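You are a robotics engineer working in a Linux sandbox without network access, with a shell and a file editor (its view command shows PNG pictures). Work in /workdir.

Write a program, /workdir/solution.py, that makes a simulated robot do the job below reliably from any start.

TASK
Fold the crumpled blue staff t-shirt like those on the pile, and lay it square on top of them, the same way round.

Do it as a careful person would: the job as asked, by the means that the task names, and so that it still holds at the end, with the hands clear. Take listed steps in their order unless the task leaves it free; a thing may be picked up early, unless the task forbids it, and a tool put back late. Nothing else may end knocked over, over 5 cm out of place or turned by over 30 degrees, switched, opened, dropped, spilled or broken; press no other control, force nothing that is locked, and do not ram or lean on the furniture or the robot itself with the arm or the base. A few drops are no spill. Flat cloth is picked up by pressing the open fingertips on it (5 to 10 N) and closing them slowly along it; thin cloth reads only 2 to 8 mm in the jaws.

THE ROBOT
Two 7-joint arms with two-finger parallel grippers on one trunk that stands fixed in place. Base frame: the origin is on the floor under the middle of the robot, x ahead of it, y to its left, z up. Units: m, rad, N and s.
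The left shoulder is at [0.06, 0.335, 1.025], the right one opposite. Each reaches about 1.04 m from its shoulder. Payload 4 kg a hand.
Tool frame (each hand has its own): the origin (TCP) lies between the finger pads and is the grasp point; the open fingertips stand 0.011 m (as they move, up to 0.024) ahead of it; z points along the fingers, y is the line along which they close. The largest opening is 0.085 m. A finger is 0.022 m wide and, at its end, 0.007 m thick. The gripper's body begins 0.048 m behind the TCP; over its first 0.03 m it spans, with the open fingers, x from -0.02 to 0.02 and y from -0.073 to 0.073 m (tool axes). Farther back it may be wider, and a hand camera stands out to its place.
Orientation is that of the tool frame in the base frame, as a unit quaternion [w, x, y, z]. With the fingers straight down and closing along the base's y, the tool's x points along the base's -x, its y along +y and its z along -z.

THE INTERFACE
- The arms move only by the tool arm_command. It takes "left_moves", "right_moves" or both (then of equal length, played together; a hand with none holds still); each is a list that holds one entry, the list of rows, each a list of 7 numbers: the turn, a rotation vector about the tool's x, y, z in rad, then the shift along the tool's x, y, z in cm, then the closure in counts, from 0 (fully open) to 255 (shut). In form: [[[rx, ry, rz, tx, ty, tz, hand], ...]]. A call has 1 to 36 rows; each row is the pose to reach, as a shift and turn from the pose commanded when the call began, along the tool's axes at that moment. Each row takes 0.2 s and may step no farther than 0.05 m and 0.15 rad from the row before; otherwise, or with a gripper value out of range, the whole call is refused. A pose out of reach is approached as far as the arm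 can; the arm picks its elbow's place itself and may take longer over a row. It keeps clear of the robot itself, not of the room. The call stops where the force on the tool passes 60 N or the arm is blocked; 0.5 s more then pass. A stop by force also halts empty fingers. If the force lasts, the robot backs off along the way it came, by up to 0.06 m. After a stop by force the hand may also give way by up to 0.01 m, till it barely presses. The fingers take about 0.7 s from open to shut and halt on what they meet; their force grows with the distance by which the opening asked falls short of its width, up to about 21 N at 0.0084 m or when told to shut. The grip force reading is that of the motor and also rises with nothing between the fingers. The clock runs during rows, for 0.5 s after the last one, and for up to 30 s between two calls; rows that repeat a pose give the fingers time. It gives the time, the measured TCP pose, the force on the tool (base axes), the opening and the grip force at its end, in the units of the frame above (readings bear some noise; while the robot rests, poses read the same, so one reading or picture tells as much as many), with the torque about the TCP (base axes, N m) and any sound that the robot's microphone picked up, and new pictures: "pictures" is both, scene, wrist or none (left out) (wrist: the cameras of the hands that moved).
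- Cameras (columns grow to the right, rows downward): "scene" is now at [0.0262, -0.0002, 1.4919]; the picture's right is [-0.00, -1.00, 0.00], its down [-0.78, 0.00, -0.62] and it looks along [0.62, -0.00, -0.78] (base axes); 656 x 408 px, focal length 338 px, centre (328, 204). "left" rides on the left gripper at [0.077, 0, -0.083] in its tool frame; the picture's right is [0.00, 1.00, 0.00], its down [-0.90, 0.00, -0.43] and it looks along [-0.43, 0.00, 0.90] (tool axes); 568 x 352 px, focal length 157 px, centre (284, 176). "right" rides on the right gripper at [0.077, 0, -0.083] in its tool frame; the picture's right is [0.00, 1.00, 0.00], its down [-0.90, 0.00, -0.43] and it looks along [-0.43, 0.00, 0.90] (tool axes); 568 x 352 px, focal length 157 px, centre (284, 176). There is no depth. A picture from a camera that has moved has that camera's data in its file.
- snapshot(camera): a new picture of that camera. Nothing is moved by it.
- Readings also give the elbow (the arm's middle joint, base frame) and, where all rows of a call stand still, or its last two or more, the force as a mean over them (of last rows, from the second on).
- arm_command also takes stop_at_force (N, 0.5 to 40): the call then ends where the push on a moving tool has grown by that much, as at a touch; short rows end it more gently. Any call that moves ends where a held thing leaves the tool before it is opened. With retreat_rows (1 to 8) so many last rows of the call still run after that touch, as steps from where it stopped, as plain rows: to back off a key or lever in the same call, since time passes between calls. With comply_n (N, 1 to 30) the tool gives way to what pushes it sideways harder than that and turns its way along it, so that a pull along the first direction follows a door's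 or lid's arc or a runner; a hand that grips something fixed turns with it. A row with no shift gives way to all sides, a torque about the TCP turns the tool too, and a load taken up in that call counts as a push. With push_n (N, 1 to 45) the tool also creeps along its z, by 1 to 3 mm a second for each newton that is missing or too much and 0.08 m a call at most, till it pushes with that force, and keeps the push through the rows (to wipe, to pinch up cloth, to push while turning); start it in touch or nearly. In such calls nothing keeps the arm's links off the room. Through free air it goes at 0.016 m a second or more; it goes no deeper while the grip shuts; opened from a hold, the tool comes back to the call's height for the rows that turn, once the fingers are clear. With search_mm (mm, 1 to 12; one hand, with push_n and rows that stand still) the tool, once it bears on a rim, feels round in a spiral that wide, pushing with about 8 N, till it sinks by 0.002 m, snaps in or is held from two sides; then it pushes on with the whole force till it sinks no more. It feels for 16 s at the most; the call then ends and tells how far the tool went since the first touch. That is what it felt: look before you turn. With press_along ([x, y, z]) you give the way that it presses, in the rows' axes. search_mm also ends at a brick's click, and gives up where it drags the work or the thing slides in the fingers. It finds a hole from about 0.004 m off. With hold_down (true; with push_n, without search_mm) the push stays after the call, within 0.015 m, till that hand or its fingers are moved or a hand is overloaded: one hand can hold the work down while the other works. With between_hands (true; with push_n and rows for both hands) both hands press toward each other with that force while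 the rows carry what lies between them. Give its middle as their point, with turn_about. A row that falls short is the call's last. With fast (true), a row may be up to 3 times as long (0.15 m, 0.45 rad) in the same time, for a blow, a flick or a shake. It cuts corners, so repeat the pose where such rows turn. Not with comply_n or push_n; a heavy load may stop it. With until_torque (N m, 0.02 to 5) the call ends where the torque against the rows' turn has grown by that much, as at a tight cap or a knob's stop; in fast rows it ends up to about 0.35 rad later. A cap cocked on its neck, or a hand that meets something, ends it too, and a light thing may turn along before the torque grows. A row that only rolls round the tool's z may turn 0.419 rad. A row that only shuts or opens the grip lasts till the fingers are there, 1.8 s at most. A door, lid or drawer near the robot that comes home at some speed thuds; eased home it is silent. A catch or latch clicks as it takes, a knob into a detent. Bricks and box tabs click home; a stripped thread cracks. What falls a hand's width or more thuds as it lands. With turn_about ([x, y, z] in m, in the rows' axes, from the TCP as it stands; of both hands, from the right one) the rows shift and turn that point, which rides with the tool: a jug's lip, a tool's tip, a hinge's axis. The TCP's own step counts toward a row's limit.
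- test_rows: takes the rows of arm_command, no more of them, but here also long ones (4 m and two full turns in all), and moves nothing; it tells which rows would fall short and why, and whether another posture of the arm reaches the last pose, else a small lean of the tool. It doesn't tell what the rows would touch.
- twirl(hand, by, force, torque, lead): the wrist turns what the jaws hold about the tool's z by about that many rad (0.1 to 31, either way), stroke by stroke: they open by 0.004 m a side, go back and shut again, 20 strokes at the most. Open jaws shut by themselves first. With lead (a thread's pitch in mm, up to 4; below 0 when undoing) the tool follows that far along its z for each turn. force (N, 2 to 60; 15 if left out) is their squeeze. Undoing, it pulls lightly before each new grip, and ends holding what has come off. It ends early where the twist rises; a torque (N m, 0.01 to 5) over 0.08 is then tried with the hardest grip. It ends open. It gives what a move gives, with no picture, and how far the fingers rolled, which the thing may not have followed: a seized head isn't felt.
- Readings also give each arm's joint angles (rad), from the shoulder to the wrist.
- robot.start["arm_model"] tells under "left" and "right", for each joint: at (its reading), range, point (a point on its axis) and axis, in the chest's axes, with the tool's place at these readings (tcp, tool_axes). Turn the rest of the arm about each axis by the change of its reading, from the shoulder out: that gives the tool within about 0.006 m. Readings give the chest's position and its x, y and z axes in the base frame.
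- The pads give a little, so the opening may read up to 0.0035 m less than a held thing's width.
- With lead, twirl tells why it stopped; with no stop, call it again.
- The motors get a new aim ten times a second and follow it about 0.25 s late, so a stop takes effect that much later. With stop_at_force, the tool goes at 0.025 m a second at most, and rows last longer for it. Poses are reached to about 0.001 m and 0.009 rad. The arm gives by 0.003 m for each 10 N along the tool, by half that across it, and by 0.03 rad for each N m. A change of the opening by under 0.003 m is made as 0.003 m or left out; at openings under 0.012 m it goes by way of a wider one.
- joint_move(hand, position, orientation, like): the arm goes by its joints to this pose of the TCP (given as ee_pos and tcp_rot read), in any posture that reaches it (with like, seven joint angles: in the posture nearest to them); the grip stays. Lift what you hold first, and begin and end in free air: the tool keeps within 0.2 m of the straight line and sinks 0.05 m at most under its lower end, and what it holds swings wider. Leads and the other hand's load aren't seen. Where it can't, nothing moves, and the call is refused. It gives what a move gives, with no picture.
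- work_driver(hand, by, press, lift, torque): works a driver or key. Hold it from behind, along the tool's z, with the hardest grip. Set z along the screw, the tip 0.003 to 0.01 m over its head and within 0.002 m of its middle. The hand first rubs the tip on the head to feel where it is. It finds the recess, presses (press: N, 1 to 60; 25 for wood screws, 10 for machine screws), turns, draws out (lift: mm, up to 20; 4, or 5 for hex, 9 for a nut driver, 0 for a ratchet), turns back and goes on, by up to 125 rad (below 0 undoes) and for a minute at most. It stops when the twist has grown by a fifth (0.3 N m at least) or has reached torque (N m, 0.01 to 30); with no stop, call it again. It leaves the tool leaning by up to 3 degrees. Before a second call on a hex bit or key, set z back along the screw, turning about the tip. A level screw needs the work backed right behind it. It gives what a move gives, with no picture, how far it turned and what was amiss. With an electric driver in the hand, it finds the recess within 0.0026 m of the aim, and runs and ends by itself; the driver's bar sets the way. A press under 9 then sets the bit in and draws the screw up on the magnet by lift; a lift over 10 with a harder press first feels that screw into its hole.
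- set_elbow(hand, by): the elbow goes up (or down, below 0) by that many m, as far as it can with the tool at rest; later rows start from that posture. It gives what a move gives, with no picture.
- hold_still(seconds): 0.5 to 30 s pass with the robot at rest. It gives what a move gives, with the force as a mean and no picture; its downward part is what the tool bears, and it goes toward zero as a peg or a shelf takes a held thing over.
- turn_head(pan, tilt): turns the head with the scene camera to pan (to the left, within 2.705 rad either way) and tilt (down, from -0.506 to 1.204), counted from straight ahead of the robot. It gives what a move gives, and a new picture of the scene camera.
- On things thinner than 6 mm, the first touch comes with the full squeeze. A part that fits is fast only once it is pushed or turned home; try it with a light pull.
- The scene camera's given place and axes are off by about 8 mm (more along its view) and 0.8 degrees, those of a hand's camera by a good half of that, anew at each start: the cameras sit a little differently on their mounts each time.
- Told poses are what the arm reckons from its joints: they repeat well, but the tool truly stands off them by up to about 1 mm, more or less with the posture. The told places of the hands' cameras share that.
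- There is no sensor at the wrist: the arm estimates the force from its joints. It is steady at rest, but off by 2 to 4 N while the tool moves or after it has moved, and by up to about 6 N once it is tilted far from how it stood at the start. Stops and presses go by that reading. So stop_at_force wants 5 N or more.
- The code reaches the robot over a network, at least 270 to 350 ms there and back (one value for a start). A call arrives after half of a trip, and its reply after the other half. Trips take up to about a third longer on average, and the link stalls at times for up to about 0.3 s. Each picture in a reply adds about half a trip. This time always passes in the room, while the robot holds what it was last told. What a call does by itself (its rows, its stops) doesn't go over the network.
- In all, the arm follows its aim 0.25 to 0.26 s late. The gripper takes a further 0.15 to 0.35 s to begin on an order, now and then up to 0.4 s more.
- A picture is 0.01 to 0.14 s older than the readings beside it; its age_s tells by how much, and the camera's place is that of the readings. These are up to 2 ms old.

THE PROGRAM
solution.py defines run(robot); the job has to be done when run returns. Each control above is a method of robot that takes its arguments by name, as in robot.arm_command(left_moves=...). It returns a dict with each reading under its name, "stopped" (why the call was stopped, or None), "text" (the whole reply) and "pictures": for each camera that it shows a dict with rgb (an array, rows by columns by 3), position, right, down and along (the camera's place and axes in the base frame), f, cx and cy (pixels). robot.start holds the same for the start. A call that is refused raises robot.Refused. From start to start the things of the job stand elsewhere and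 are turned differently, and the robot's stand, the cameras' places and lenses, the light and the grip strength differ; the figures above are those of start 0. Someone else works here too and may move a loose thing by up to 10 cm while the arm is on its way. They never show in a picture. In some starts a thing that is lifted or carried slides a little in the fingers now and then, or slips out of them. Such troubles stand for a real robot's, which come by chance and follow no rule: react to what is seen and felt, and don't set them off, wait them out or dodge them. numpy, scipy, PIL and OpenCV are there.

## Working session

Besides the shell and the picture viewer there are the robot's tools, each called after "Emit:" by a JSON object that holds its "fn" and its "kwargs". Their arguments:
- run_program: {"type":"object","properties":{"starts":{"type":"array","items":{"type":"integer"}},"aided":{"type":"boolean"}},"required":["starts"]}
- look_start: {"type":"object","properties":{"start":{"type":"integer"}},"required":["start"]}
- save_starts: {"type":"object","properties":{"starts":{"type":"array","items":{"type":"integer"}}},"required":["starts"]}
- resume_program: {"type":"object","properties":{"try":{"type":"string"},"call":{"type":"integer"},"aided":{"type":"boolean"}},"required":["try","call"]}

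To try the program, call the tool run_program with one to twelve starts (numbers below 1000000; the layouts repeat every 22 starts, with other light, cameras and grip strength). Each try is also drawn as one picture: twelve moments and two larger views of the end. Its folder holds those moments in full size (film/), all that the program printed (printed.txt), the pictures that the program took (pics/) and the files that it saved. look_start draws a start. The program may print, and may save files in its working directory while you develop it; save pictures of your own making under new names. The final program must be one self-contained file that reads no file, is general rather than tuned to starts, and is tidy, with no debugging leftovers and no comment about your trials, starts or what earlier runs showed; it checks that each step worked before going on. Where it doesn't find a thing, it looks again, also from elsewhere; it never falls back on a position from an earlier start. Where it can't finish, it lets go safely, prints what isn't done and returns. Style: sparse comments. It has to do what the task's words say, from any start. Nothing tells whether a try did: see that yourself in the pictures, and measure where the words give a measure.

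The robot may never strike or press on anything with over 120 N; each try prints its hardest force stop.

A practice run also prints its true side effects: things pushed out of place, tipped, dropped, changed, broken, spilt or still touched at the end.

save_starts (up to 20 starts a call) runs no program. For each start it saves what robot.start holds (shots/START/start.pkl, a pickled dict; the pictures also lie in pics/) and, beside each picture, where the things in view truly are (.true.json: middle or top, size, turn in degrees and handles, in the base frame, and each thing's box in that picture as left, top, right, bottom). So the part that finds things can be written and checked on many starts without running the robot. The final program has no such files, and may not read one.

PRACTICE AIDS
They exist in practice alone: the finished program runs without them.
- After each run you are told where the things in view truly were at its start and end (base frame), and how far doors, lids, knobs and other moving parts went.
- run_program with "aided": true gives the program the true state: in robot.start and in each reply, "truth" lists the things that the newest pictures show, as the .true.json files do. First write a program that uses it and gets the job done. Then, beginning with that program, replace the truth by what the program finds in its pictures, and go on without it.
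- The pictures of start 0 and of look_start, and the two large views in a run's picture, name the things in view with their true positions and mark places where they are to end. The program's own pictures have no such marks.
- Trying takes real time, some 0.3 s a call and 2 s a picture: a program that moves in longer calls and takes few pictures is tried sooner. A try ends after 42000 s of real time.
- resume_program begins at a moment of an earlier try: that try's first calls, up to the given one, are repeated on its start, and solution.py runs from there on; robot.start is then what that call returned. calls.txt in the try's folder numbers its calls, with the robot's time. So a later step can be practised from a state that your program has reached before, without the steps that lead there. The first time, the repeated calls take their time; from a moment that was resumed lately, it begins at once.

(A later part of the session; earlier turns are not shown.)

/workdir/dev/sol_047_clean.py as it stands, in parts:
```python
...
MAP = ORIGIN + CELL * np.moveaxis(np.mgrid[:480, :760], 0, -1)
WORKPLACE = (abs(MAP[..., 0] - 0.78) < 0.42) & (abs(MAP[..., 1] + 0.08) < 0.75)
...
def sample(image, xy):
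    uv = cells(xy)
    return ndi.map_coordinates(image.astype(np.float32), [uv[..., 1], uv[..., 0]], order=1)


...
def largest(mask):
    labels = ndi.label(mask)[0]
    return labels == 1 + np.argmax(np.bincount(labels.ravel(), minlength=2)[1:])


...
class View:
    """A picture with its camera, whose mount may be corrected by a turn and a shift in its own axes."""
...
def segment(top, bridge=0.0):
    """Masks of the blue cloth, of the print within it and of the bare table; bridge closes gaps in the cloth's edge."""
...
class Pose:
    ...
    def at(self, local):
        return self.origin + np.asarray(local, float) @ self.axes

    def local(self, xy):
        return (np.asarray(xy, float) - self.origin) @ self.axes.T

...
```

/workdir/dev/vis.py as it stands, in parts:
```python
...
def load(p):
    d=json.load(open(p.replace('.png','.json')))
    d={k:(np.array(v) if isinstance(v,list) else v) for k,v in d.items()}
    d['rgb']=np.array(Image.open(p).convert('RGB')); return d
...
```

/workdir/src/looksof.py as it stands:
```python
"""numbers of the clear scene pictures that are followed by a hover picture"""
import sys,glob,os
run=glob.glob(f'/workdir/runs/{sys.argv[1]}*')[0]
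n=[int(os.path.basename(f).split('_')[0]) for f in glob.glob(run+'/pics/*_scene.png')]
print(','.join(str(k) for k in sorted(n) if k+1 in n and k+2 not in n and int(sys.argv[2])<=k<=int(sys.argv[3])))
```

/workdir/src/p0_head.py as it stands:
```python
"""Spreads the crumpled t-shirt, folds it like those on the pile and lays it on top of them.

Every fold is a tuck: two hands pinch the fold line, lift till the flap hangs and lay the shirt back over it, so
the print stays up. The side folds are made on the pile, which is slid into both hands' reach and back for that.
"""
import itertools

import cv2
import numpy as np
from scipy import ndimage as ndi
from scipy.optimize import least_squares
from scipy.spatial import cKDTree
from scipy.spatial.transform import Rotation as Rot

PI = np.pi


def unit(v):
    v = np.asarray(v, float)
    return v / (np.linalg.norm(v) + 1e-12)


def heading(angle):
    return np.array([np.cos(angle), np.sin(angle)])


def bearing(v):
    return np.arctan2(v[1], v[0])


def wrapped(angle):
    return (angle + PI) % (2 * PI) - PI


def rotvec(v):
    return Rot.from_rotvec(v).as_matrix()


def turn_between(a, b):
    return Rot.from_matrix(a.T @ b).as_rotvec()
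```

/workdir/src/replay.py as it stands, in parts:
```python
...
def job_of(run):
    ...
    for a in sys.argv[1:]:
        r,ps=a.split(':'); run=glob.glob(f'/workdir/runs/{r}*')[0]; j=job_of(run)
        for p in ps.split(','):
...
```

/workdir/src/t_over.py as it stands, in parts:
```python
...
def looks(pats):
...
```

View /workdir/runs/047_start23/film.png

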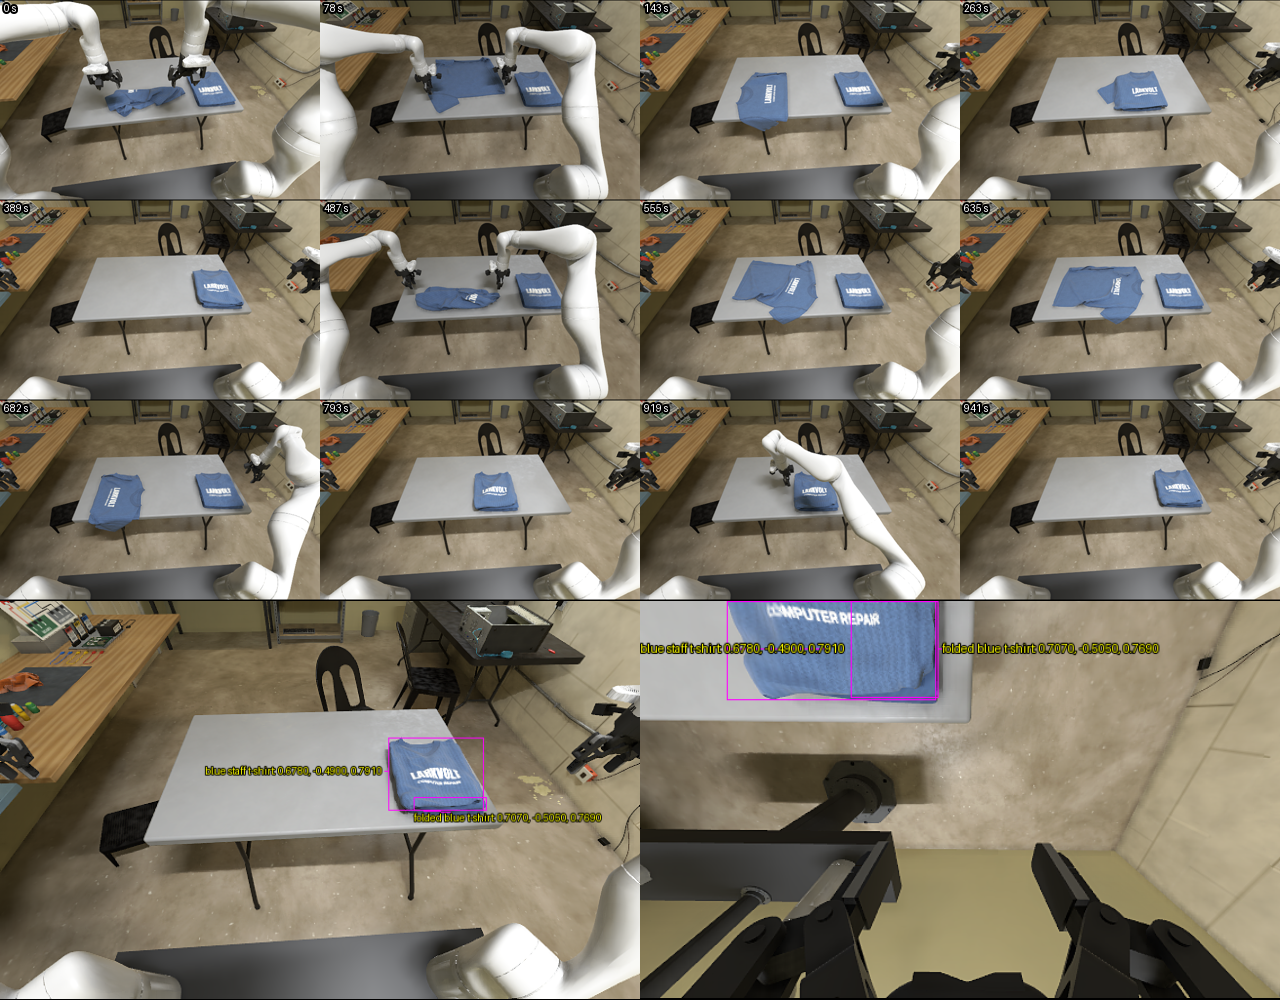

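View /workdir/pics/t.png

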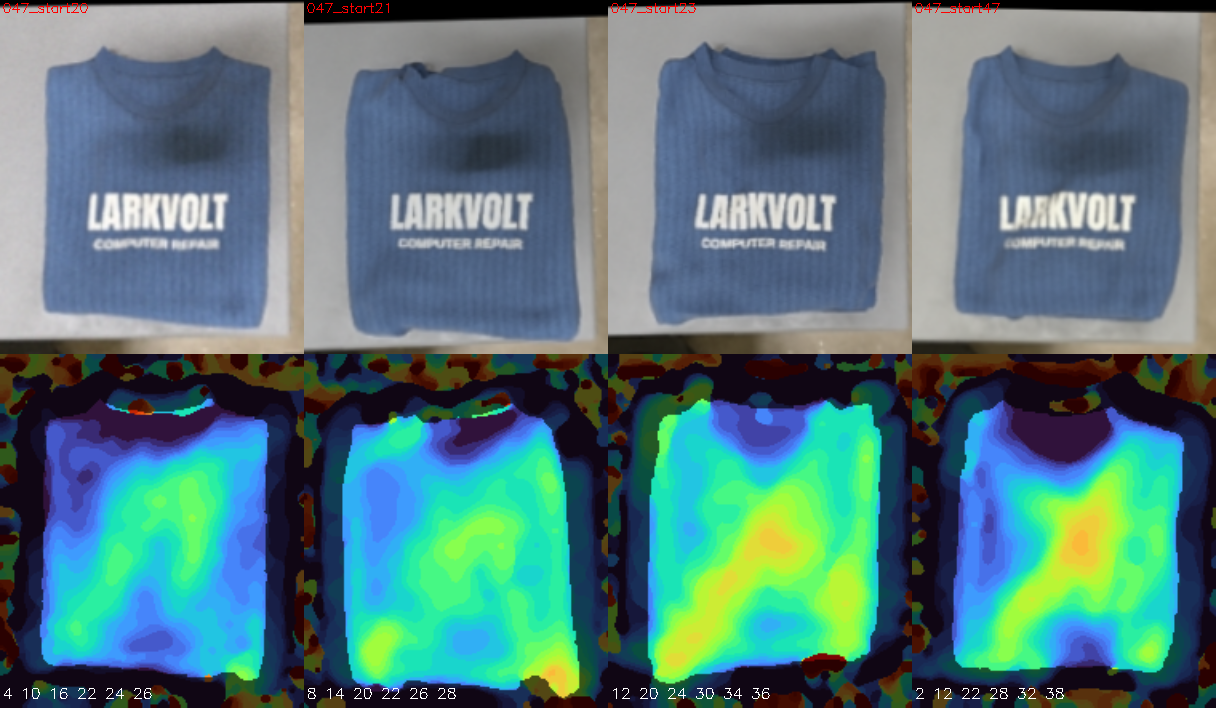

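```bash
cd /workdir/src; sed -n 108,145p ../runs/047_start23/calls.txt | tr '\n' ';'; echo; ls ../runs/047_start23/pics | grep png | awk -F_ '$1>=125 && $1<=175' | tr '\n' ' '; sed -n '/def slide_pile/,/^# ---/p' p4_job.py; cat > t_ret.py <<'EOF'
from t_over import *
for name,v,z,mark,cloth in looks(sys.argv[1:]):
    if z>0.78 and np.linalg.norm(mark.local(v.position[:2]))<0.045: print(name,z,mark.origin,round(np.degrees(mark.angle),1),v.position)
EOF
python3 t_ret.py 047
```

```text
108 366.1 s arm_command;109 368.7 s arm_command;110 371.3 s arm_command;111 375.0 s arm_command;112 376.8 s arm_command;113 378.2 s arm_command;114 384.5 s arm_command;115 389.1 s arm_command;116 392.9 s arm_command;117 396.7 s arm_command;118 398.5 s arm_command;119 400.0 s arm_command;120 403.2 s arm_command;121 407.8 s arm_command;122 412.4 s arm_command;123 416.2 s arm_command;124 418.1 s arm_command;125 419.5 s arm_command;126 422.7 s arm_command;127 427.3 s arm_command;128 431.9 s arm_command;129 435.6 s arm_command;130 437.4 s arm_command;131 438.8 s arm_command;132 442.0 s arm_command;133 446.6 s arm_command;134 449.0 s arm_command;135 450.3 s arm_command;136 454.5 s arm_command;137 456.3 s arm_command;138 462.9 s arm_command;139 464.4 s arm_command;140 469.9 s arm_command;141 475.9 s arm_command;142 477.9 s arm_command;143 482.1 s arm_command;144 486.7 s arm_command;145 488.7 s arm_command;
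126_right.png 127_right.png 128_right.png 129_right.png 130_right.png 131_scene.png 135_scene.png 136_right.png 137_scene.png 141_scene.png 142_right.png 143_scene.png 147_scene.png 148_right.png 149_scene.png 153_scene.png 155_scene.png 156_scene.png 163_scene.png 164_scene.png 175_scene.png     def slide_pile(self, goal):
        """Pushes the pile sideways to a pose by its lower edge, with the open fingertips."""
        way = np.sign(self.pile.local(goal.origin)[1])
        toward, lean = way * goal.axes[1], 0.3 if way < 0 else 0.05
        touch, end = (p.at([0, -way * (FOLDED[1] / 2 + 0.012 - 0.025 * lean)]) for p in (self.pile, goal))
        self.move({"right": [dict(xy=touch - 0.045 * toward, z=self.pile_top + 0.08, yaw=goal.angle - PI / 2, grip=0,
                                  lean=lean * toward)]}, "scene")
        if self.differs(self.picture("scene")):
            raise Moved
        self.move({"right": [dict(z=self.table + 0.025, pace=0.025)]})
        if not self.move({"right": [dict(z=self.table - 0.001, pace=0.01)]}):
            self.move({"right": [dict(xy=touch - 0.012 * toward, pace=0.015), dict(xy=touch + 0.018 * toward, pace=0.004),
                                 dict(xy=end, pace=0.02)]})
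        self.look({"left": [{}, {}], "right": [dict(by=np.r_[-0.025 * toward, 0.005]), dict(z=self.pile_top + 0.1)]})


# ---------------------------------------------------------------- the job
047_start20 113_right 0.794 [ 0.657 -0.229] -0.7 [ 0.658 -0.219  1.183]
047_start20 122_right 0.804 [ 0.656 -0.183] 1.7 [ 0.656 -0.182  1.195]
047_start20 126_right 0.804 [ 0.656 -0.183] 1.6 [ 0.657 -0.18   1.196]
047_start20 134_right 0.804 [ 0.665 -0.544] -0.5 [ 0.662 -0.551  1.195]
047_start21 083_right 0.794 [ 0.663 -0.22 ] 1.2 [ 0.651 -0.222  1.181]
047_start21 092_right 0.804 [ 0.665 -0.186] 1.5 [ 0.649 -0.185  1.191]
047_start21 126_right 0.804 [ 0.666 -0.187] 0.8 [ 0.649 -0.184  1.19 ]
047_start21 131_right 0.804 [ 0.666 -0.187] 0.9 [ 0.652 -0.184  1.191]
047_start21 137_right 0.804 [ 0.669 -0.546] -1.7 [ 0.653 -0.551  1.191]
047_start23 083_right 0.794 [ 0.643 -0.243] -0.2 [ 0.655 -0.217  1.179]
047_start23 092_right 0.804 [ 0.658 -0.183] -1.1 [ 0.655 -0.18   1.188]
047_start23 126_right 0.804 [ 0.659 -0.184] -1.8 [ 0.655 -0.179  1.188]
047_start23 130_right 0.804 [ 0.659 -0.183] -1.7 [ 0.655 -0.178  1.19 ]
047_start23 136_right 0.804 [ 0.664 -0.475] -6.3 [ 0.658 -0.499  1.189]
047_start23 142_right 0.804 [ 0.662 -0.478] -5.7 [ 0.658 -0.498  1.189]
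047_start23 148_right 0.804 [ 0.662 -0.479] -5.6 [ 0.658 -0.498  1.189]
047_start23 239_right 0.794 [ 0.648 -0.233] -4.0 [ 0.639 -0.221  1.179]
047_start23 247_right 0.804 [ 0.632 -0.167] 2.6 [ 0.639 -0.183  1.19 ]
047_start23 279_right 0.804 [ 0.634 -0.168] 0.5 [ 0.639 -0.183  1.189]
047_start23 305_right 0.804 [ 0.633 -0.167] 0.2 [ 0.638 -0.183  1.187]
047_start23 309_right 0.804 [ 0.633 -0.167] 0.1 [ 0.64  -0.183  1.189]
047_start23 315_right 0.804 [ 0.651 -0.482] -0.9 [ 0.656 -0.499  1.19 ]
047_start47 216_right 0.794 [ 0.65 -0.22] 2.1 [ 0.66  -0.223  1.186]
047_start47 224_right 0.804 [ 0.663 -0.19 ] 3.7 [ 0.66  -0.186  1.196]
047_start47 256_right 0.804 [ 0.663 -0.19 ] 2.7 [ 0.658 -0.185  1.194]
047_start47 273_right 0.804 [ 0.663 -0.19 ] 2.7 [ 0.659 -0.184  1.196]
047_start47 277_right 0.804 [ 0.663 -0.189] 3.0 [ 0.659 -0.183  1.196]
047_start47 283_right 0.804 [ 0.668 -0.499] 1.1 [ 0.663 -0.501  1.194]
```

```bash
cd /workdir/src; cat > t_pics.py <<'EOF'
from replay import *
ims=[]
for a in sys.argv[1:]:
    r,ps=a.split(':'); run=glob.glob(f'/workdir/runs/{r}')[0]; j=job_of(run)
    for p in ps.split(','):
        f=glob.glob(f'{run}/pics/{int(p):03d}_*.png')[0]; h=f[:-4].split('_')[-1]; v=View(h,load(f),j.mounts[h])
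        top=v.top(0.79); cl=largest(segment(top)[0]&WORKPLACE&(MAP[...,1]<0.02)); cy=round(np.median(MAP[cl][:,1])*10)/10
        g=np.stack(np.meshgrid(np.arange(0.95,0.45,-0.0012),cy+np.arange(0.22,-0.22,-0.0012),indexing='ij'),-1)
        im=np.dstack([sample(top[...,c],g) for c in range(3)]); im=np.ascontiguousarray((im*150/np.median(im[150:300,120:240,2])).clip(0,255).astype(np.uint8))
        for x in np.arange(0.5,0.95,0.05):
            for y in np.arange(-0.2,0.21,0.05): cv2.circle(im,(int((0.22-y)/0.0012),int((0.95-x)/0.0012)),2 if abs(y)<1e-6 else 1,(255,0,0),-1)
        cv2.putText(im,f'{r[4:]} {p} {h} y={cy}',(2,14),0,0.5,(255,0,0),1); ims.append(im)
c=int(os.environ.get('N',5))
while len(ims)%c: ims.append(ims[0]*0)
Image.fromarray(np.vstack([np.hstack(ims[i:i+c]) for i in range(0,len(ims),c)])).save('/workdir/pics/t.png')
EOF
python3 t_pics.py 047_start23:130,136,148,135,163,239,247,309,315 047_start21:137
```

```text
(no output)
```

View /workdir/pics/t.png

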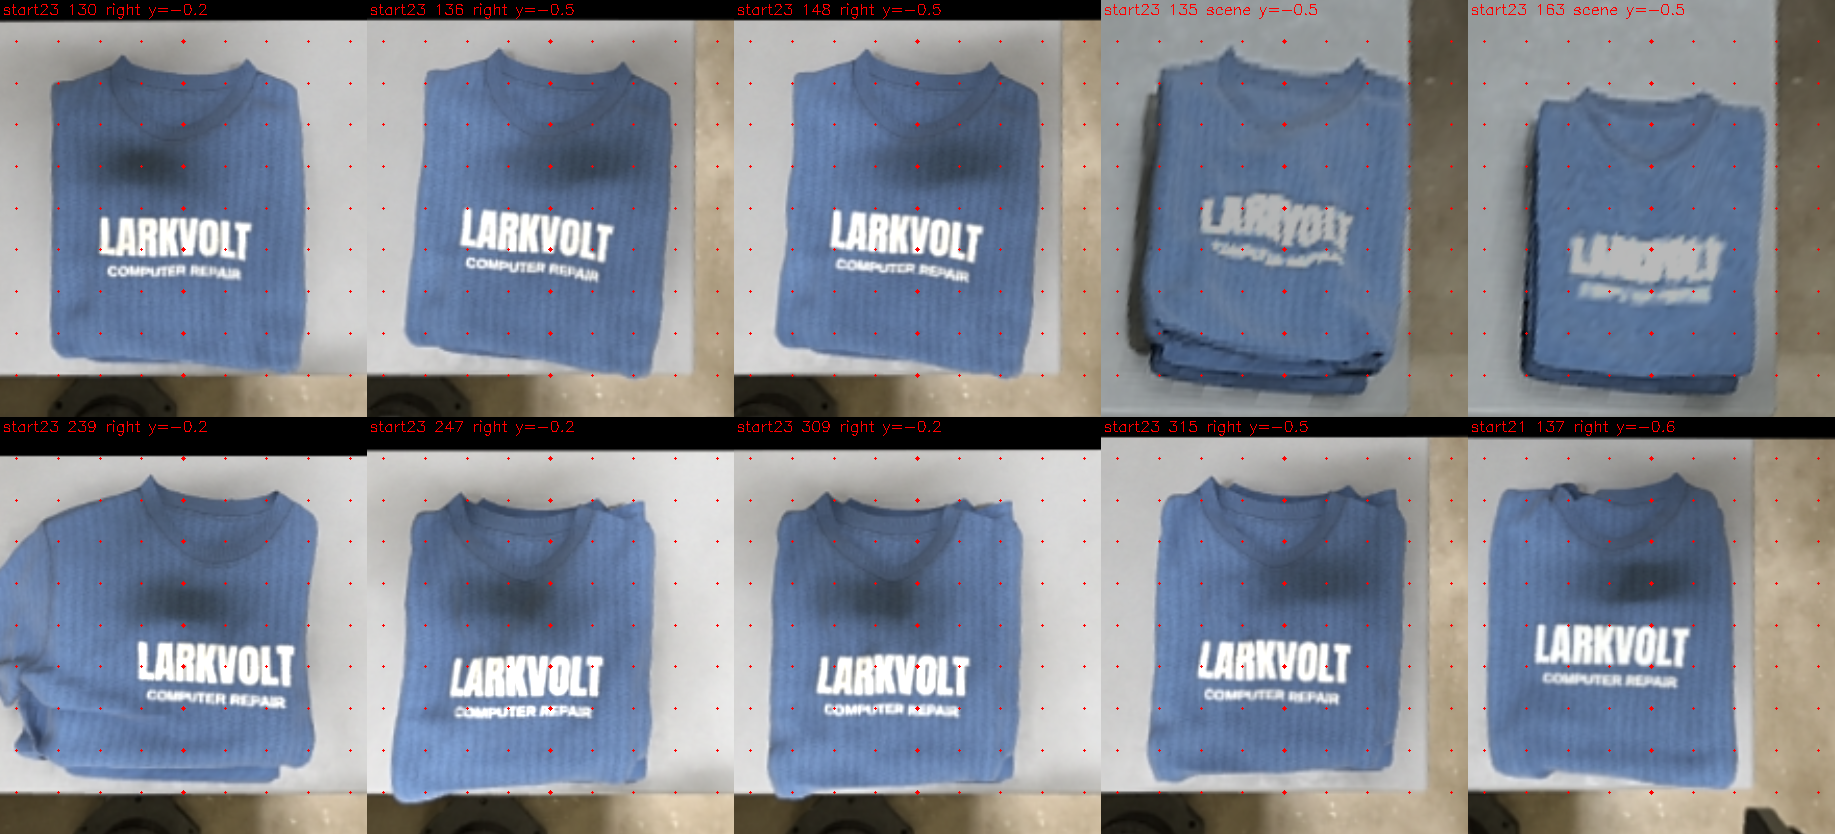

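```bash
cd /workdir/src; cat > t_neg.py <<'EOF'
from t_over import *
rows=[]
L=looks(sys.argv[1:])
def im_of(name,v,z,mark):
    g=np.stack(np.meshgrid(np.arange(0.28,-0.19,-0.002),np.arange(0.39,-0.39,-0.002),indexing='ij'),-1)
    if z>0.78: g=g[:,:290]
    top=v.top(z); im=np.dstack([sample(top[...,c],mark.at(g)) for c in range(3)]); im=(255*(im*0.68/np.median(im[60:180,140:240,2]))**1.5).clip(0,255).astype(np.uint8)
    im=np.ascontiguousarray(im); cv2.putText(im,name.replace('start','s')+f' {np.degrees(mark.angle):.0f}',(2,12),0,0.45,(255,0,0),1); return im
first=[l for k,l in enumerate(L) if np.linalg.norm(l[3].local(l[1].position[:2]))<0.052]
for a,b in zip(first,first[1:]):
    if a[2]<0.78 and b[2]>0.78 and a[0].split()[0]==b[0].split()[0]: rows.append((a[3].angle,np.hstack([im_of(*a[:4]),im_of(*b[:4])])))
rows=[r for _,r in sorted(rows,key=lambda r:r[0]>-1)]
while len(rows)%3: rows.append(rows[0]*0)
Image.fromarray(np.vstack([np.hstack(rows[i:i+3]) for i in range(0,len(rows),3)])).save('/workdir/pics/t.png')
EOF
python3 t_neg.py 046 047
```

```text
(no output)
```

View /workdir/pics/t.png

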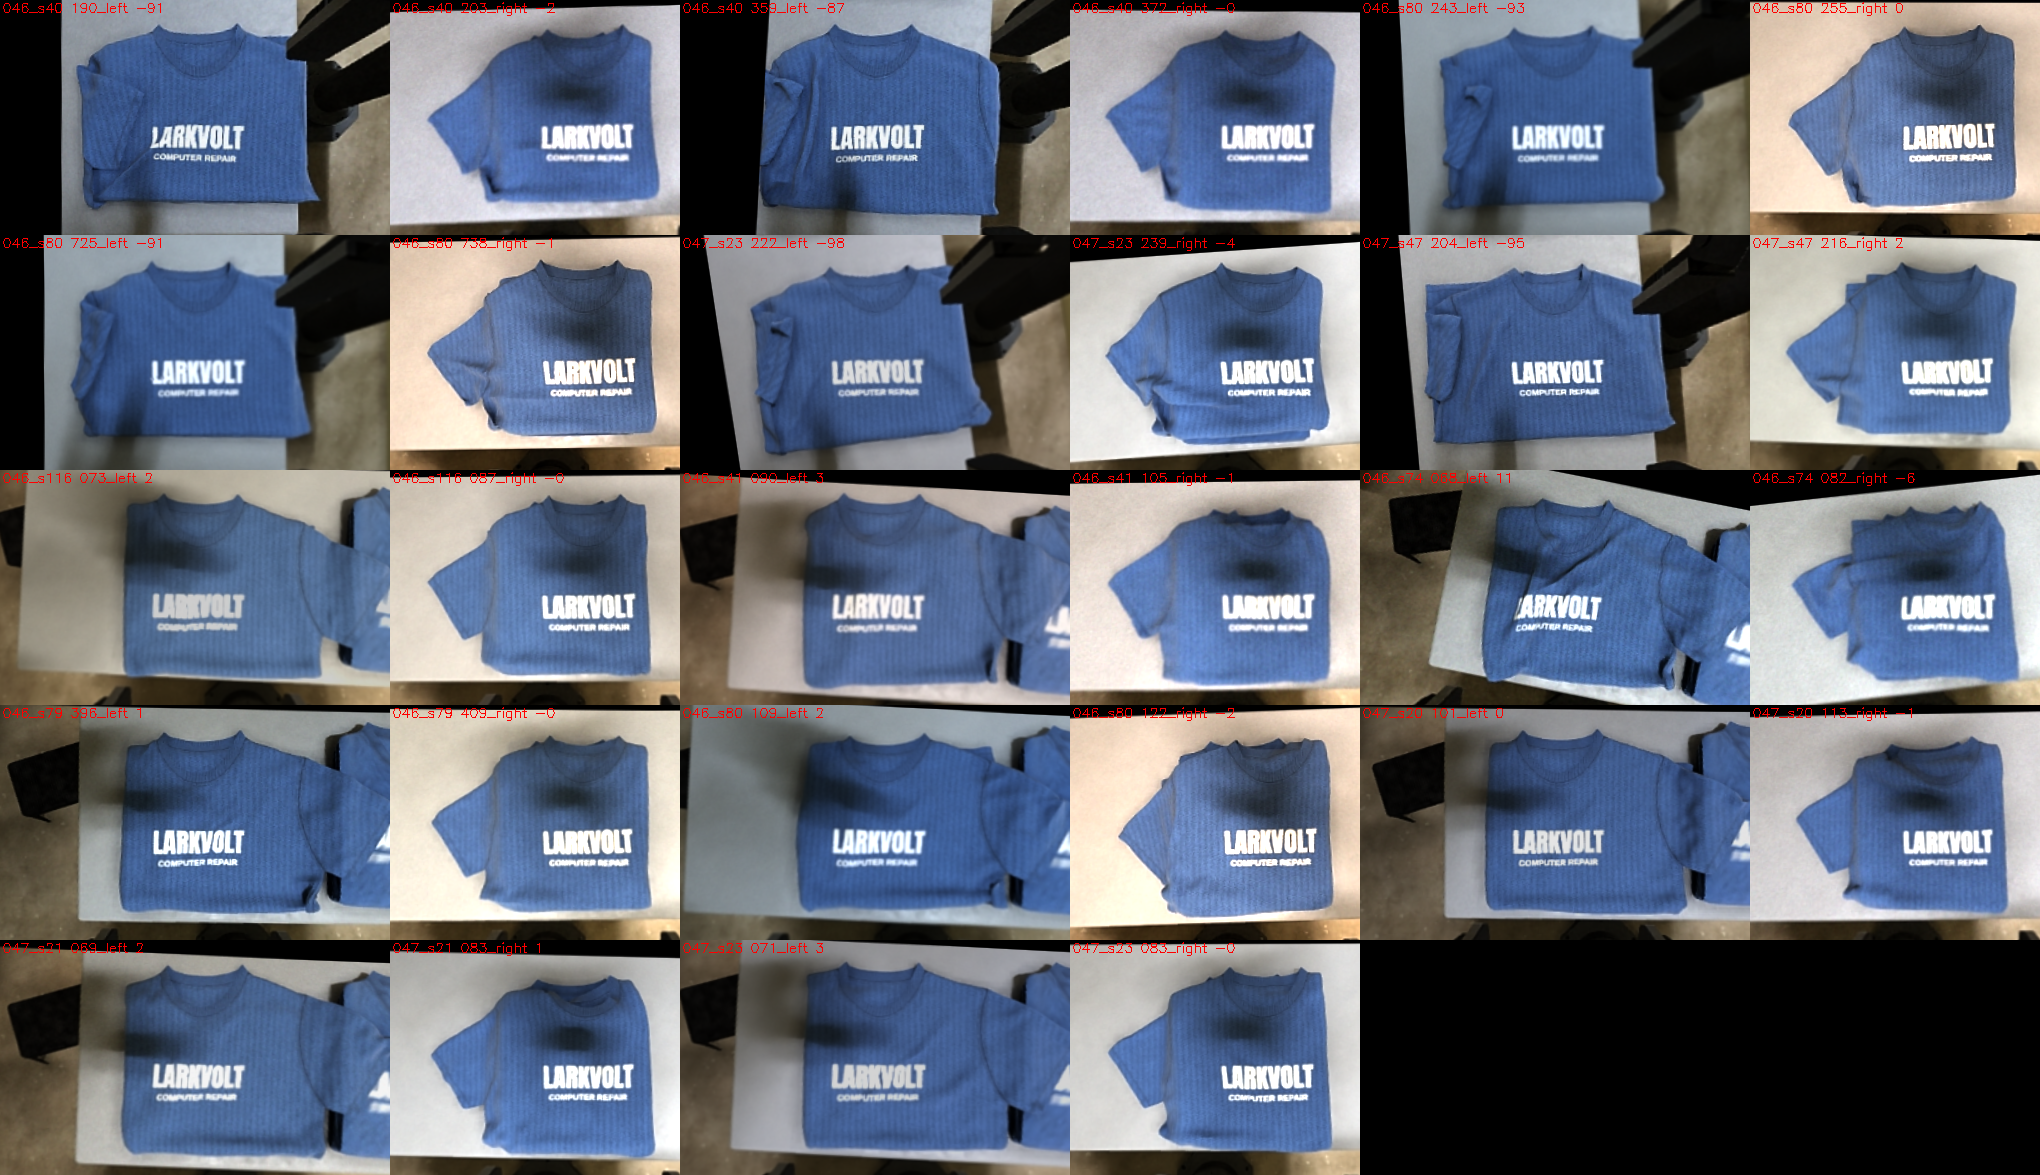

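```bash
cd /workdir/src; python3 replay.py 047_start47:$(python3 looksof.py 047_start47 0 200) 047_start23:$(python3 looksof.py 047_start23 150 222) 047_start20:$(python3 looksof.py 047_start20 0 80) >/dev/null
```

```text
Traceback (most recent call last):
  File "/workdir/src/replay.py", line 22, in <module>
    j.see(load(f'{run}/pics/{int(p):03d}_scene.png')); m=j.shirt(); pose=fit_shirt(m); e=Edge(m); model=rim(SHIRT); ok=e.matches(model,pose,0.016)
                                                         ~~~~~~~^^
  File "<string>", line 658, in shirt
  File "<string>", line 569, in search
AttributeError: 'Job' object has no attribute 'robot'
```

View /workdir/pics/t.png

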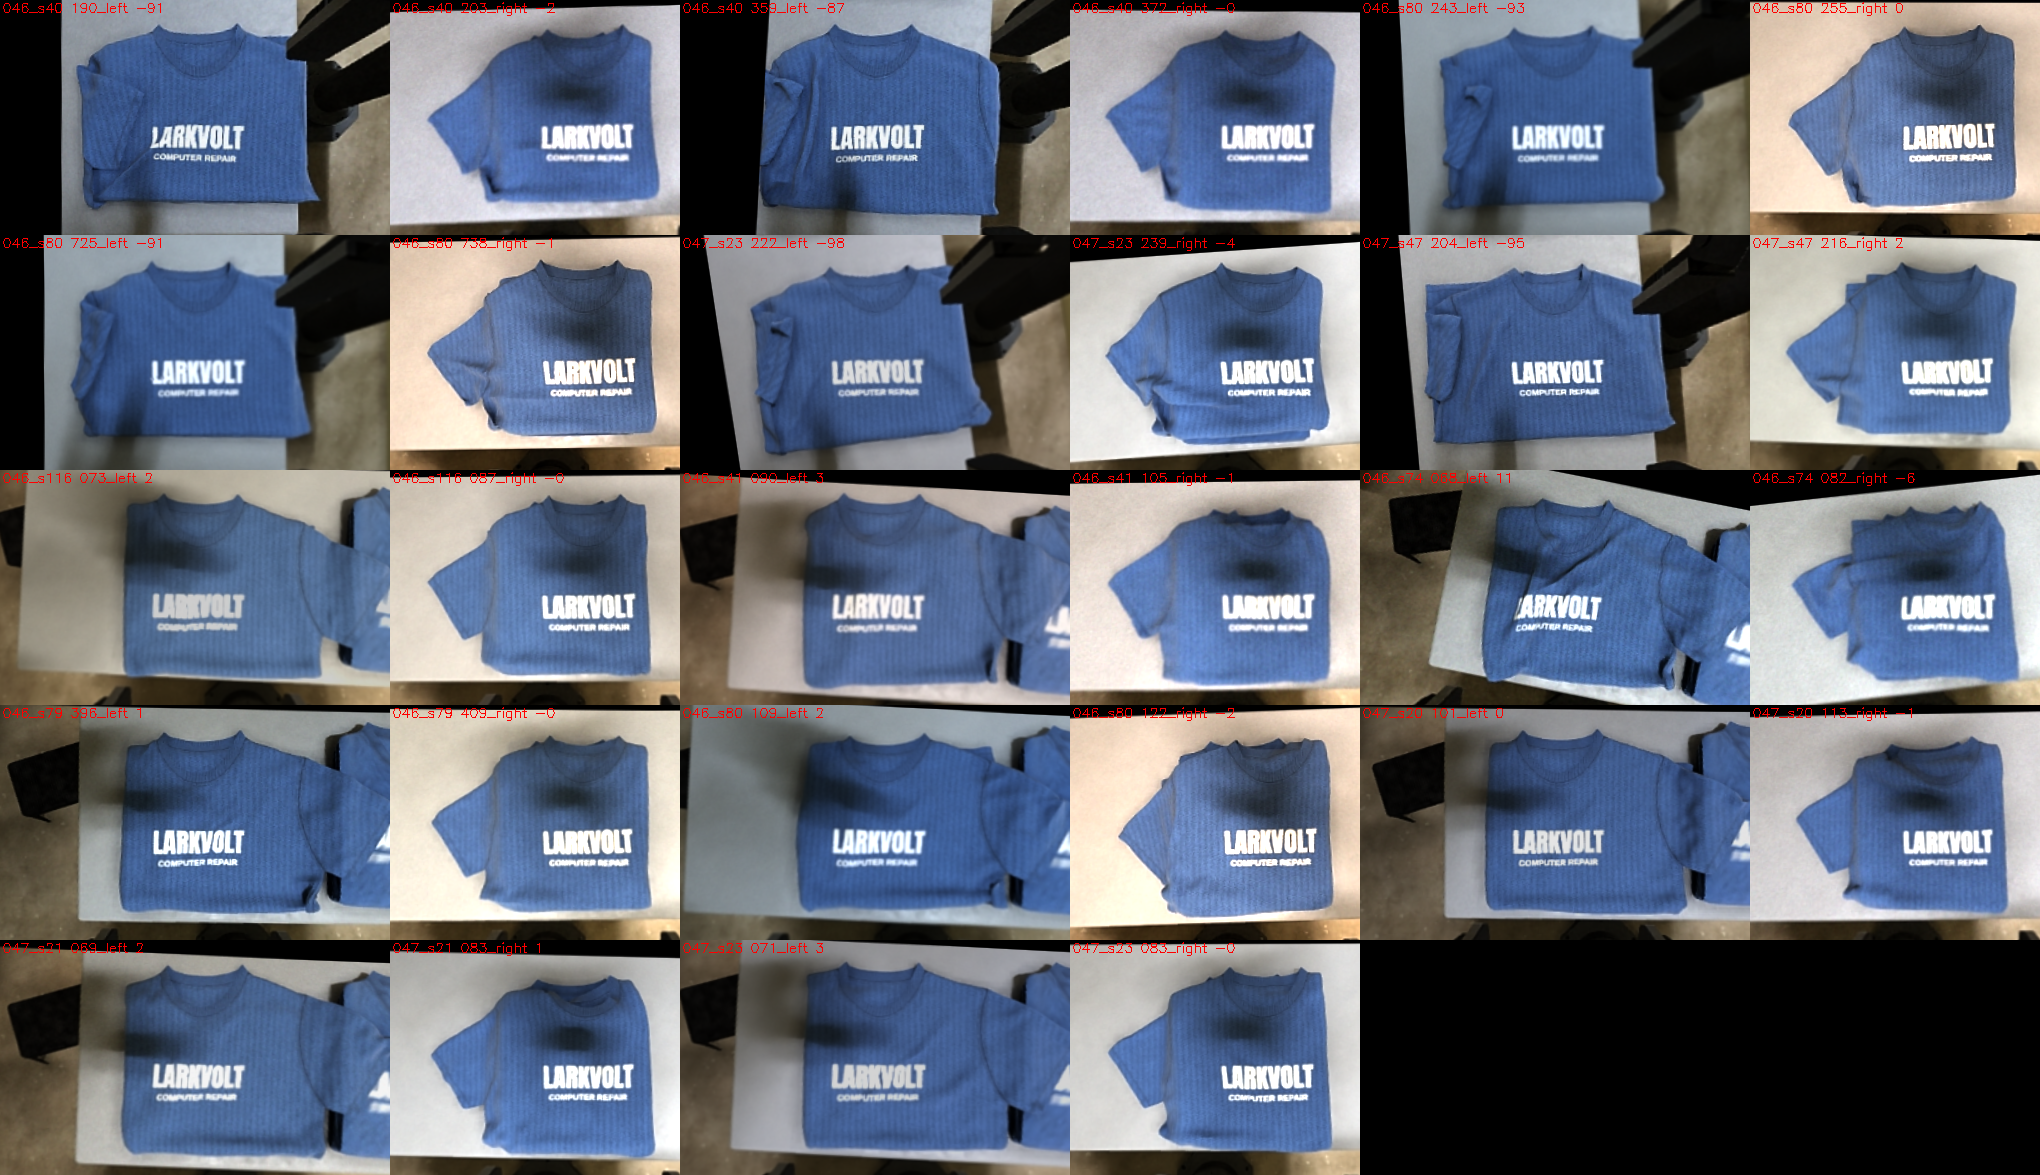

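```bash
cd /workdir/src; ls; wc -l p0_head.py p1_view.py p2_shapes.py p3_rig.py p4_job.py; cat build.sh; cmp ../solution.py ../dev/sol_047_clean.py && echo same
```

```text
build.sh
cal.pkl
col.pkl
data.pkl
dev_tail.py
extra.py
hdr.py
looks.pkl
looksof.py
mkstate.py
old_flat.txt
p0_head.py
p1_view.py
p2_shapes.py
p3_rig.py
p4_job.py
replay.py
sel.txt
sheet.py
t_an.py
t_cal.py
t_col.py
t_col2.py
t_crease.py
t_data.py
t_drop.py
t_fin.py
t_flat.py
t_flat2.py
t_flat3.py
t_heap.py
t_ink.py
t_insp.py
t_meas.py
t_mk.py
t_mock.py
t_mock2.py
t_neat.py
t_neg.py
t_out.py
t_over.py
t_pics.py
t_pile.py
t_rel.py
t_ret.py
t_seg.py
t_shapes.py
t_slab.py
t_states.py
t_stereo.py
t_wrist.py
   40 p0_head.py
  183 p1_view.py
  134 p2_shapes.py
  169 p3_rig.py
  666 p4_job.py
 1192 total
#!/bin/bash
# build.sh [dev [extra.py]]
cd /workdir/src
cat p0_head.py p1_view.py p2_shapes.py p3_rig.py p4_job.py > /workdir/solution.py
[ "$1" = dev ] && cat dev_tail.py $2 >> /workdir/solution.py
python3 -m py_compile /workdir/solution.py
same
```

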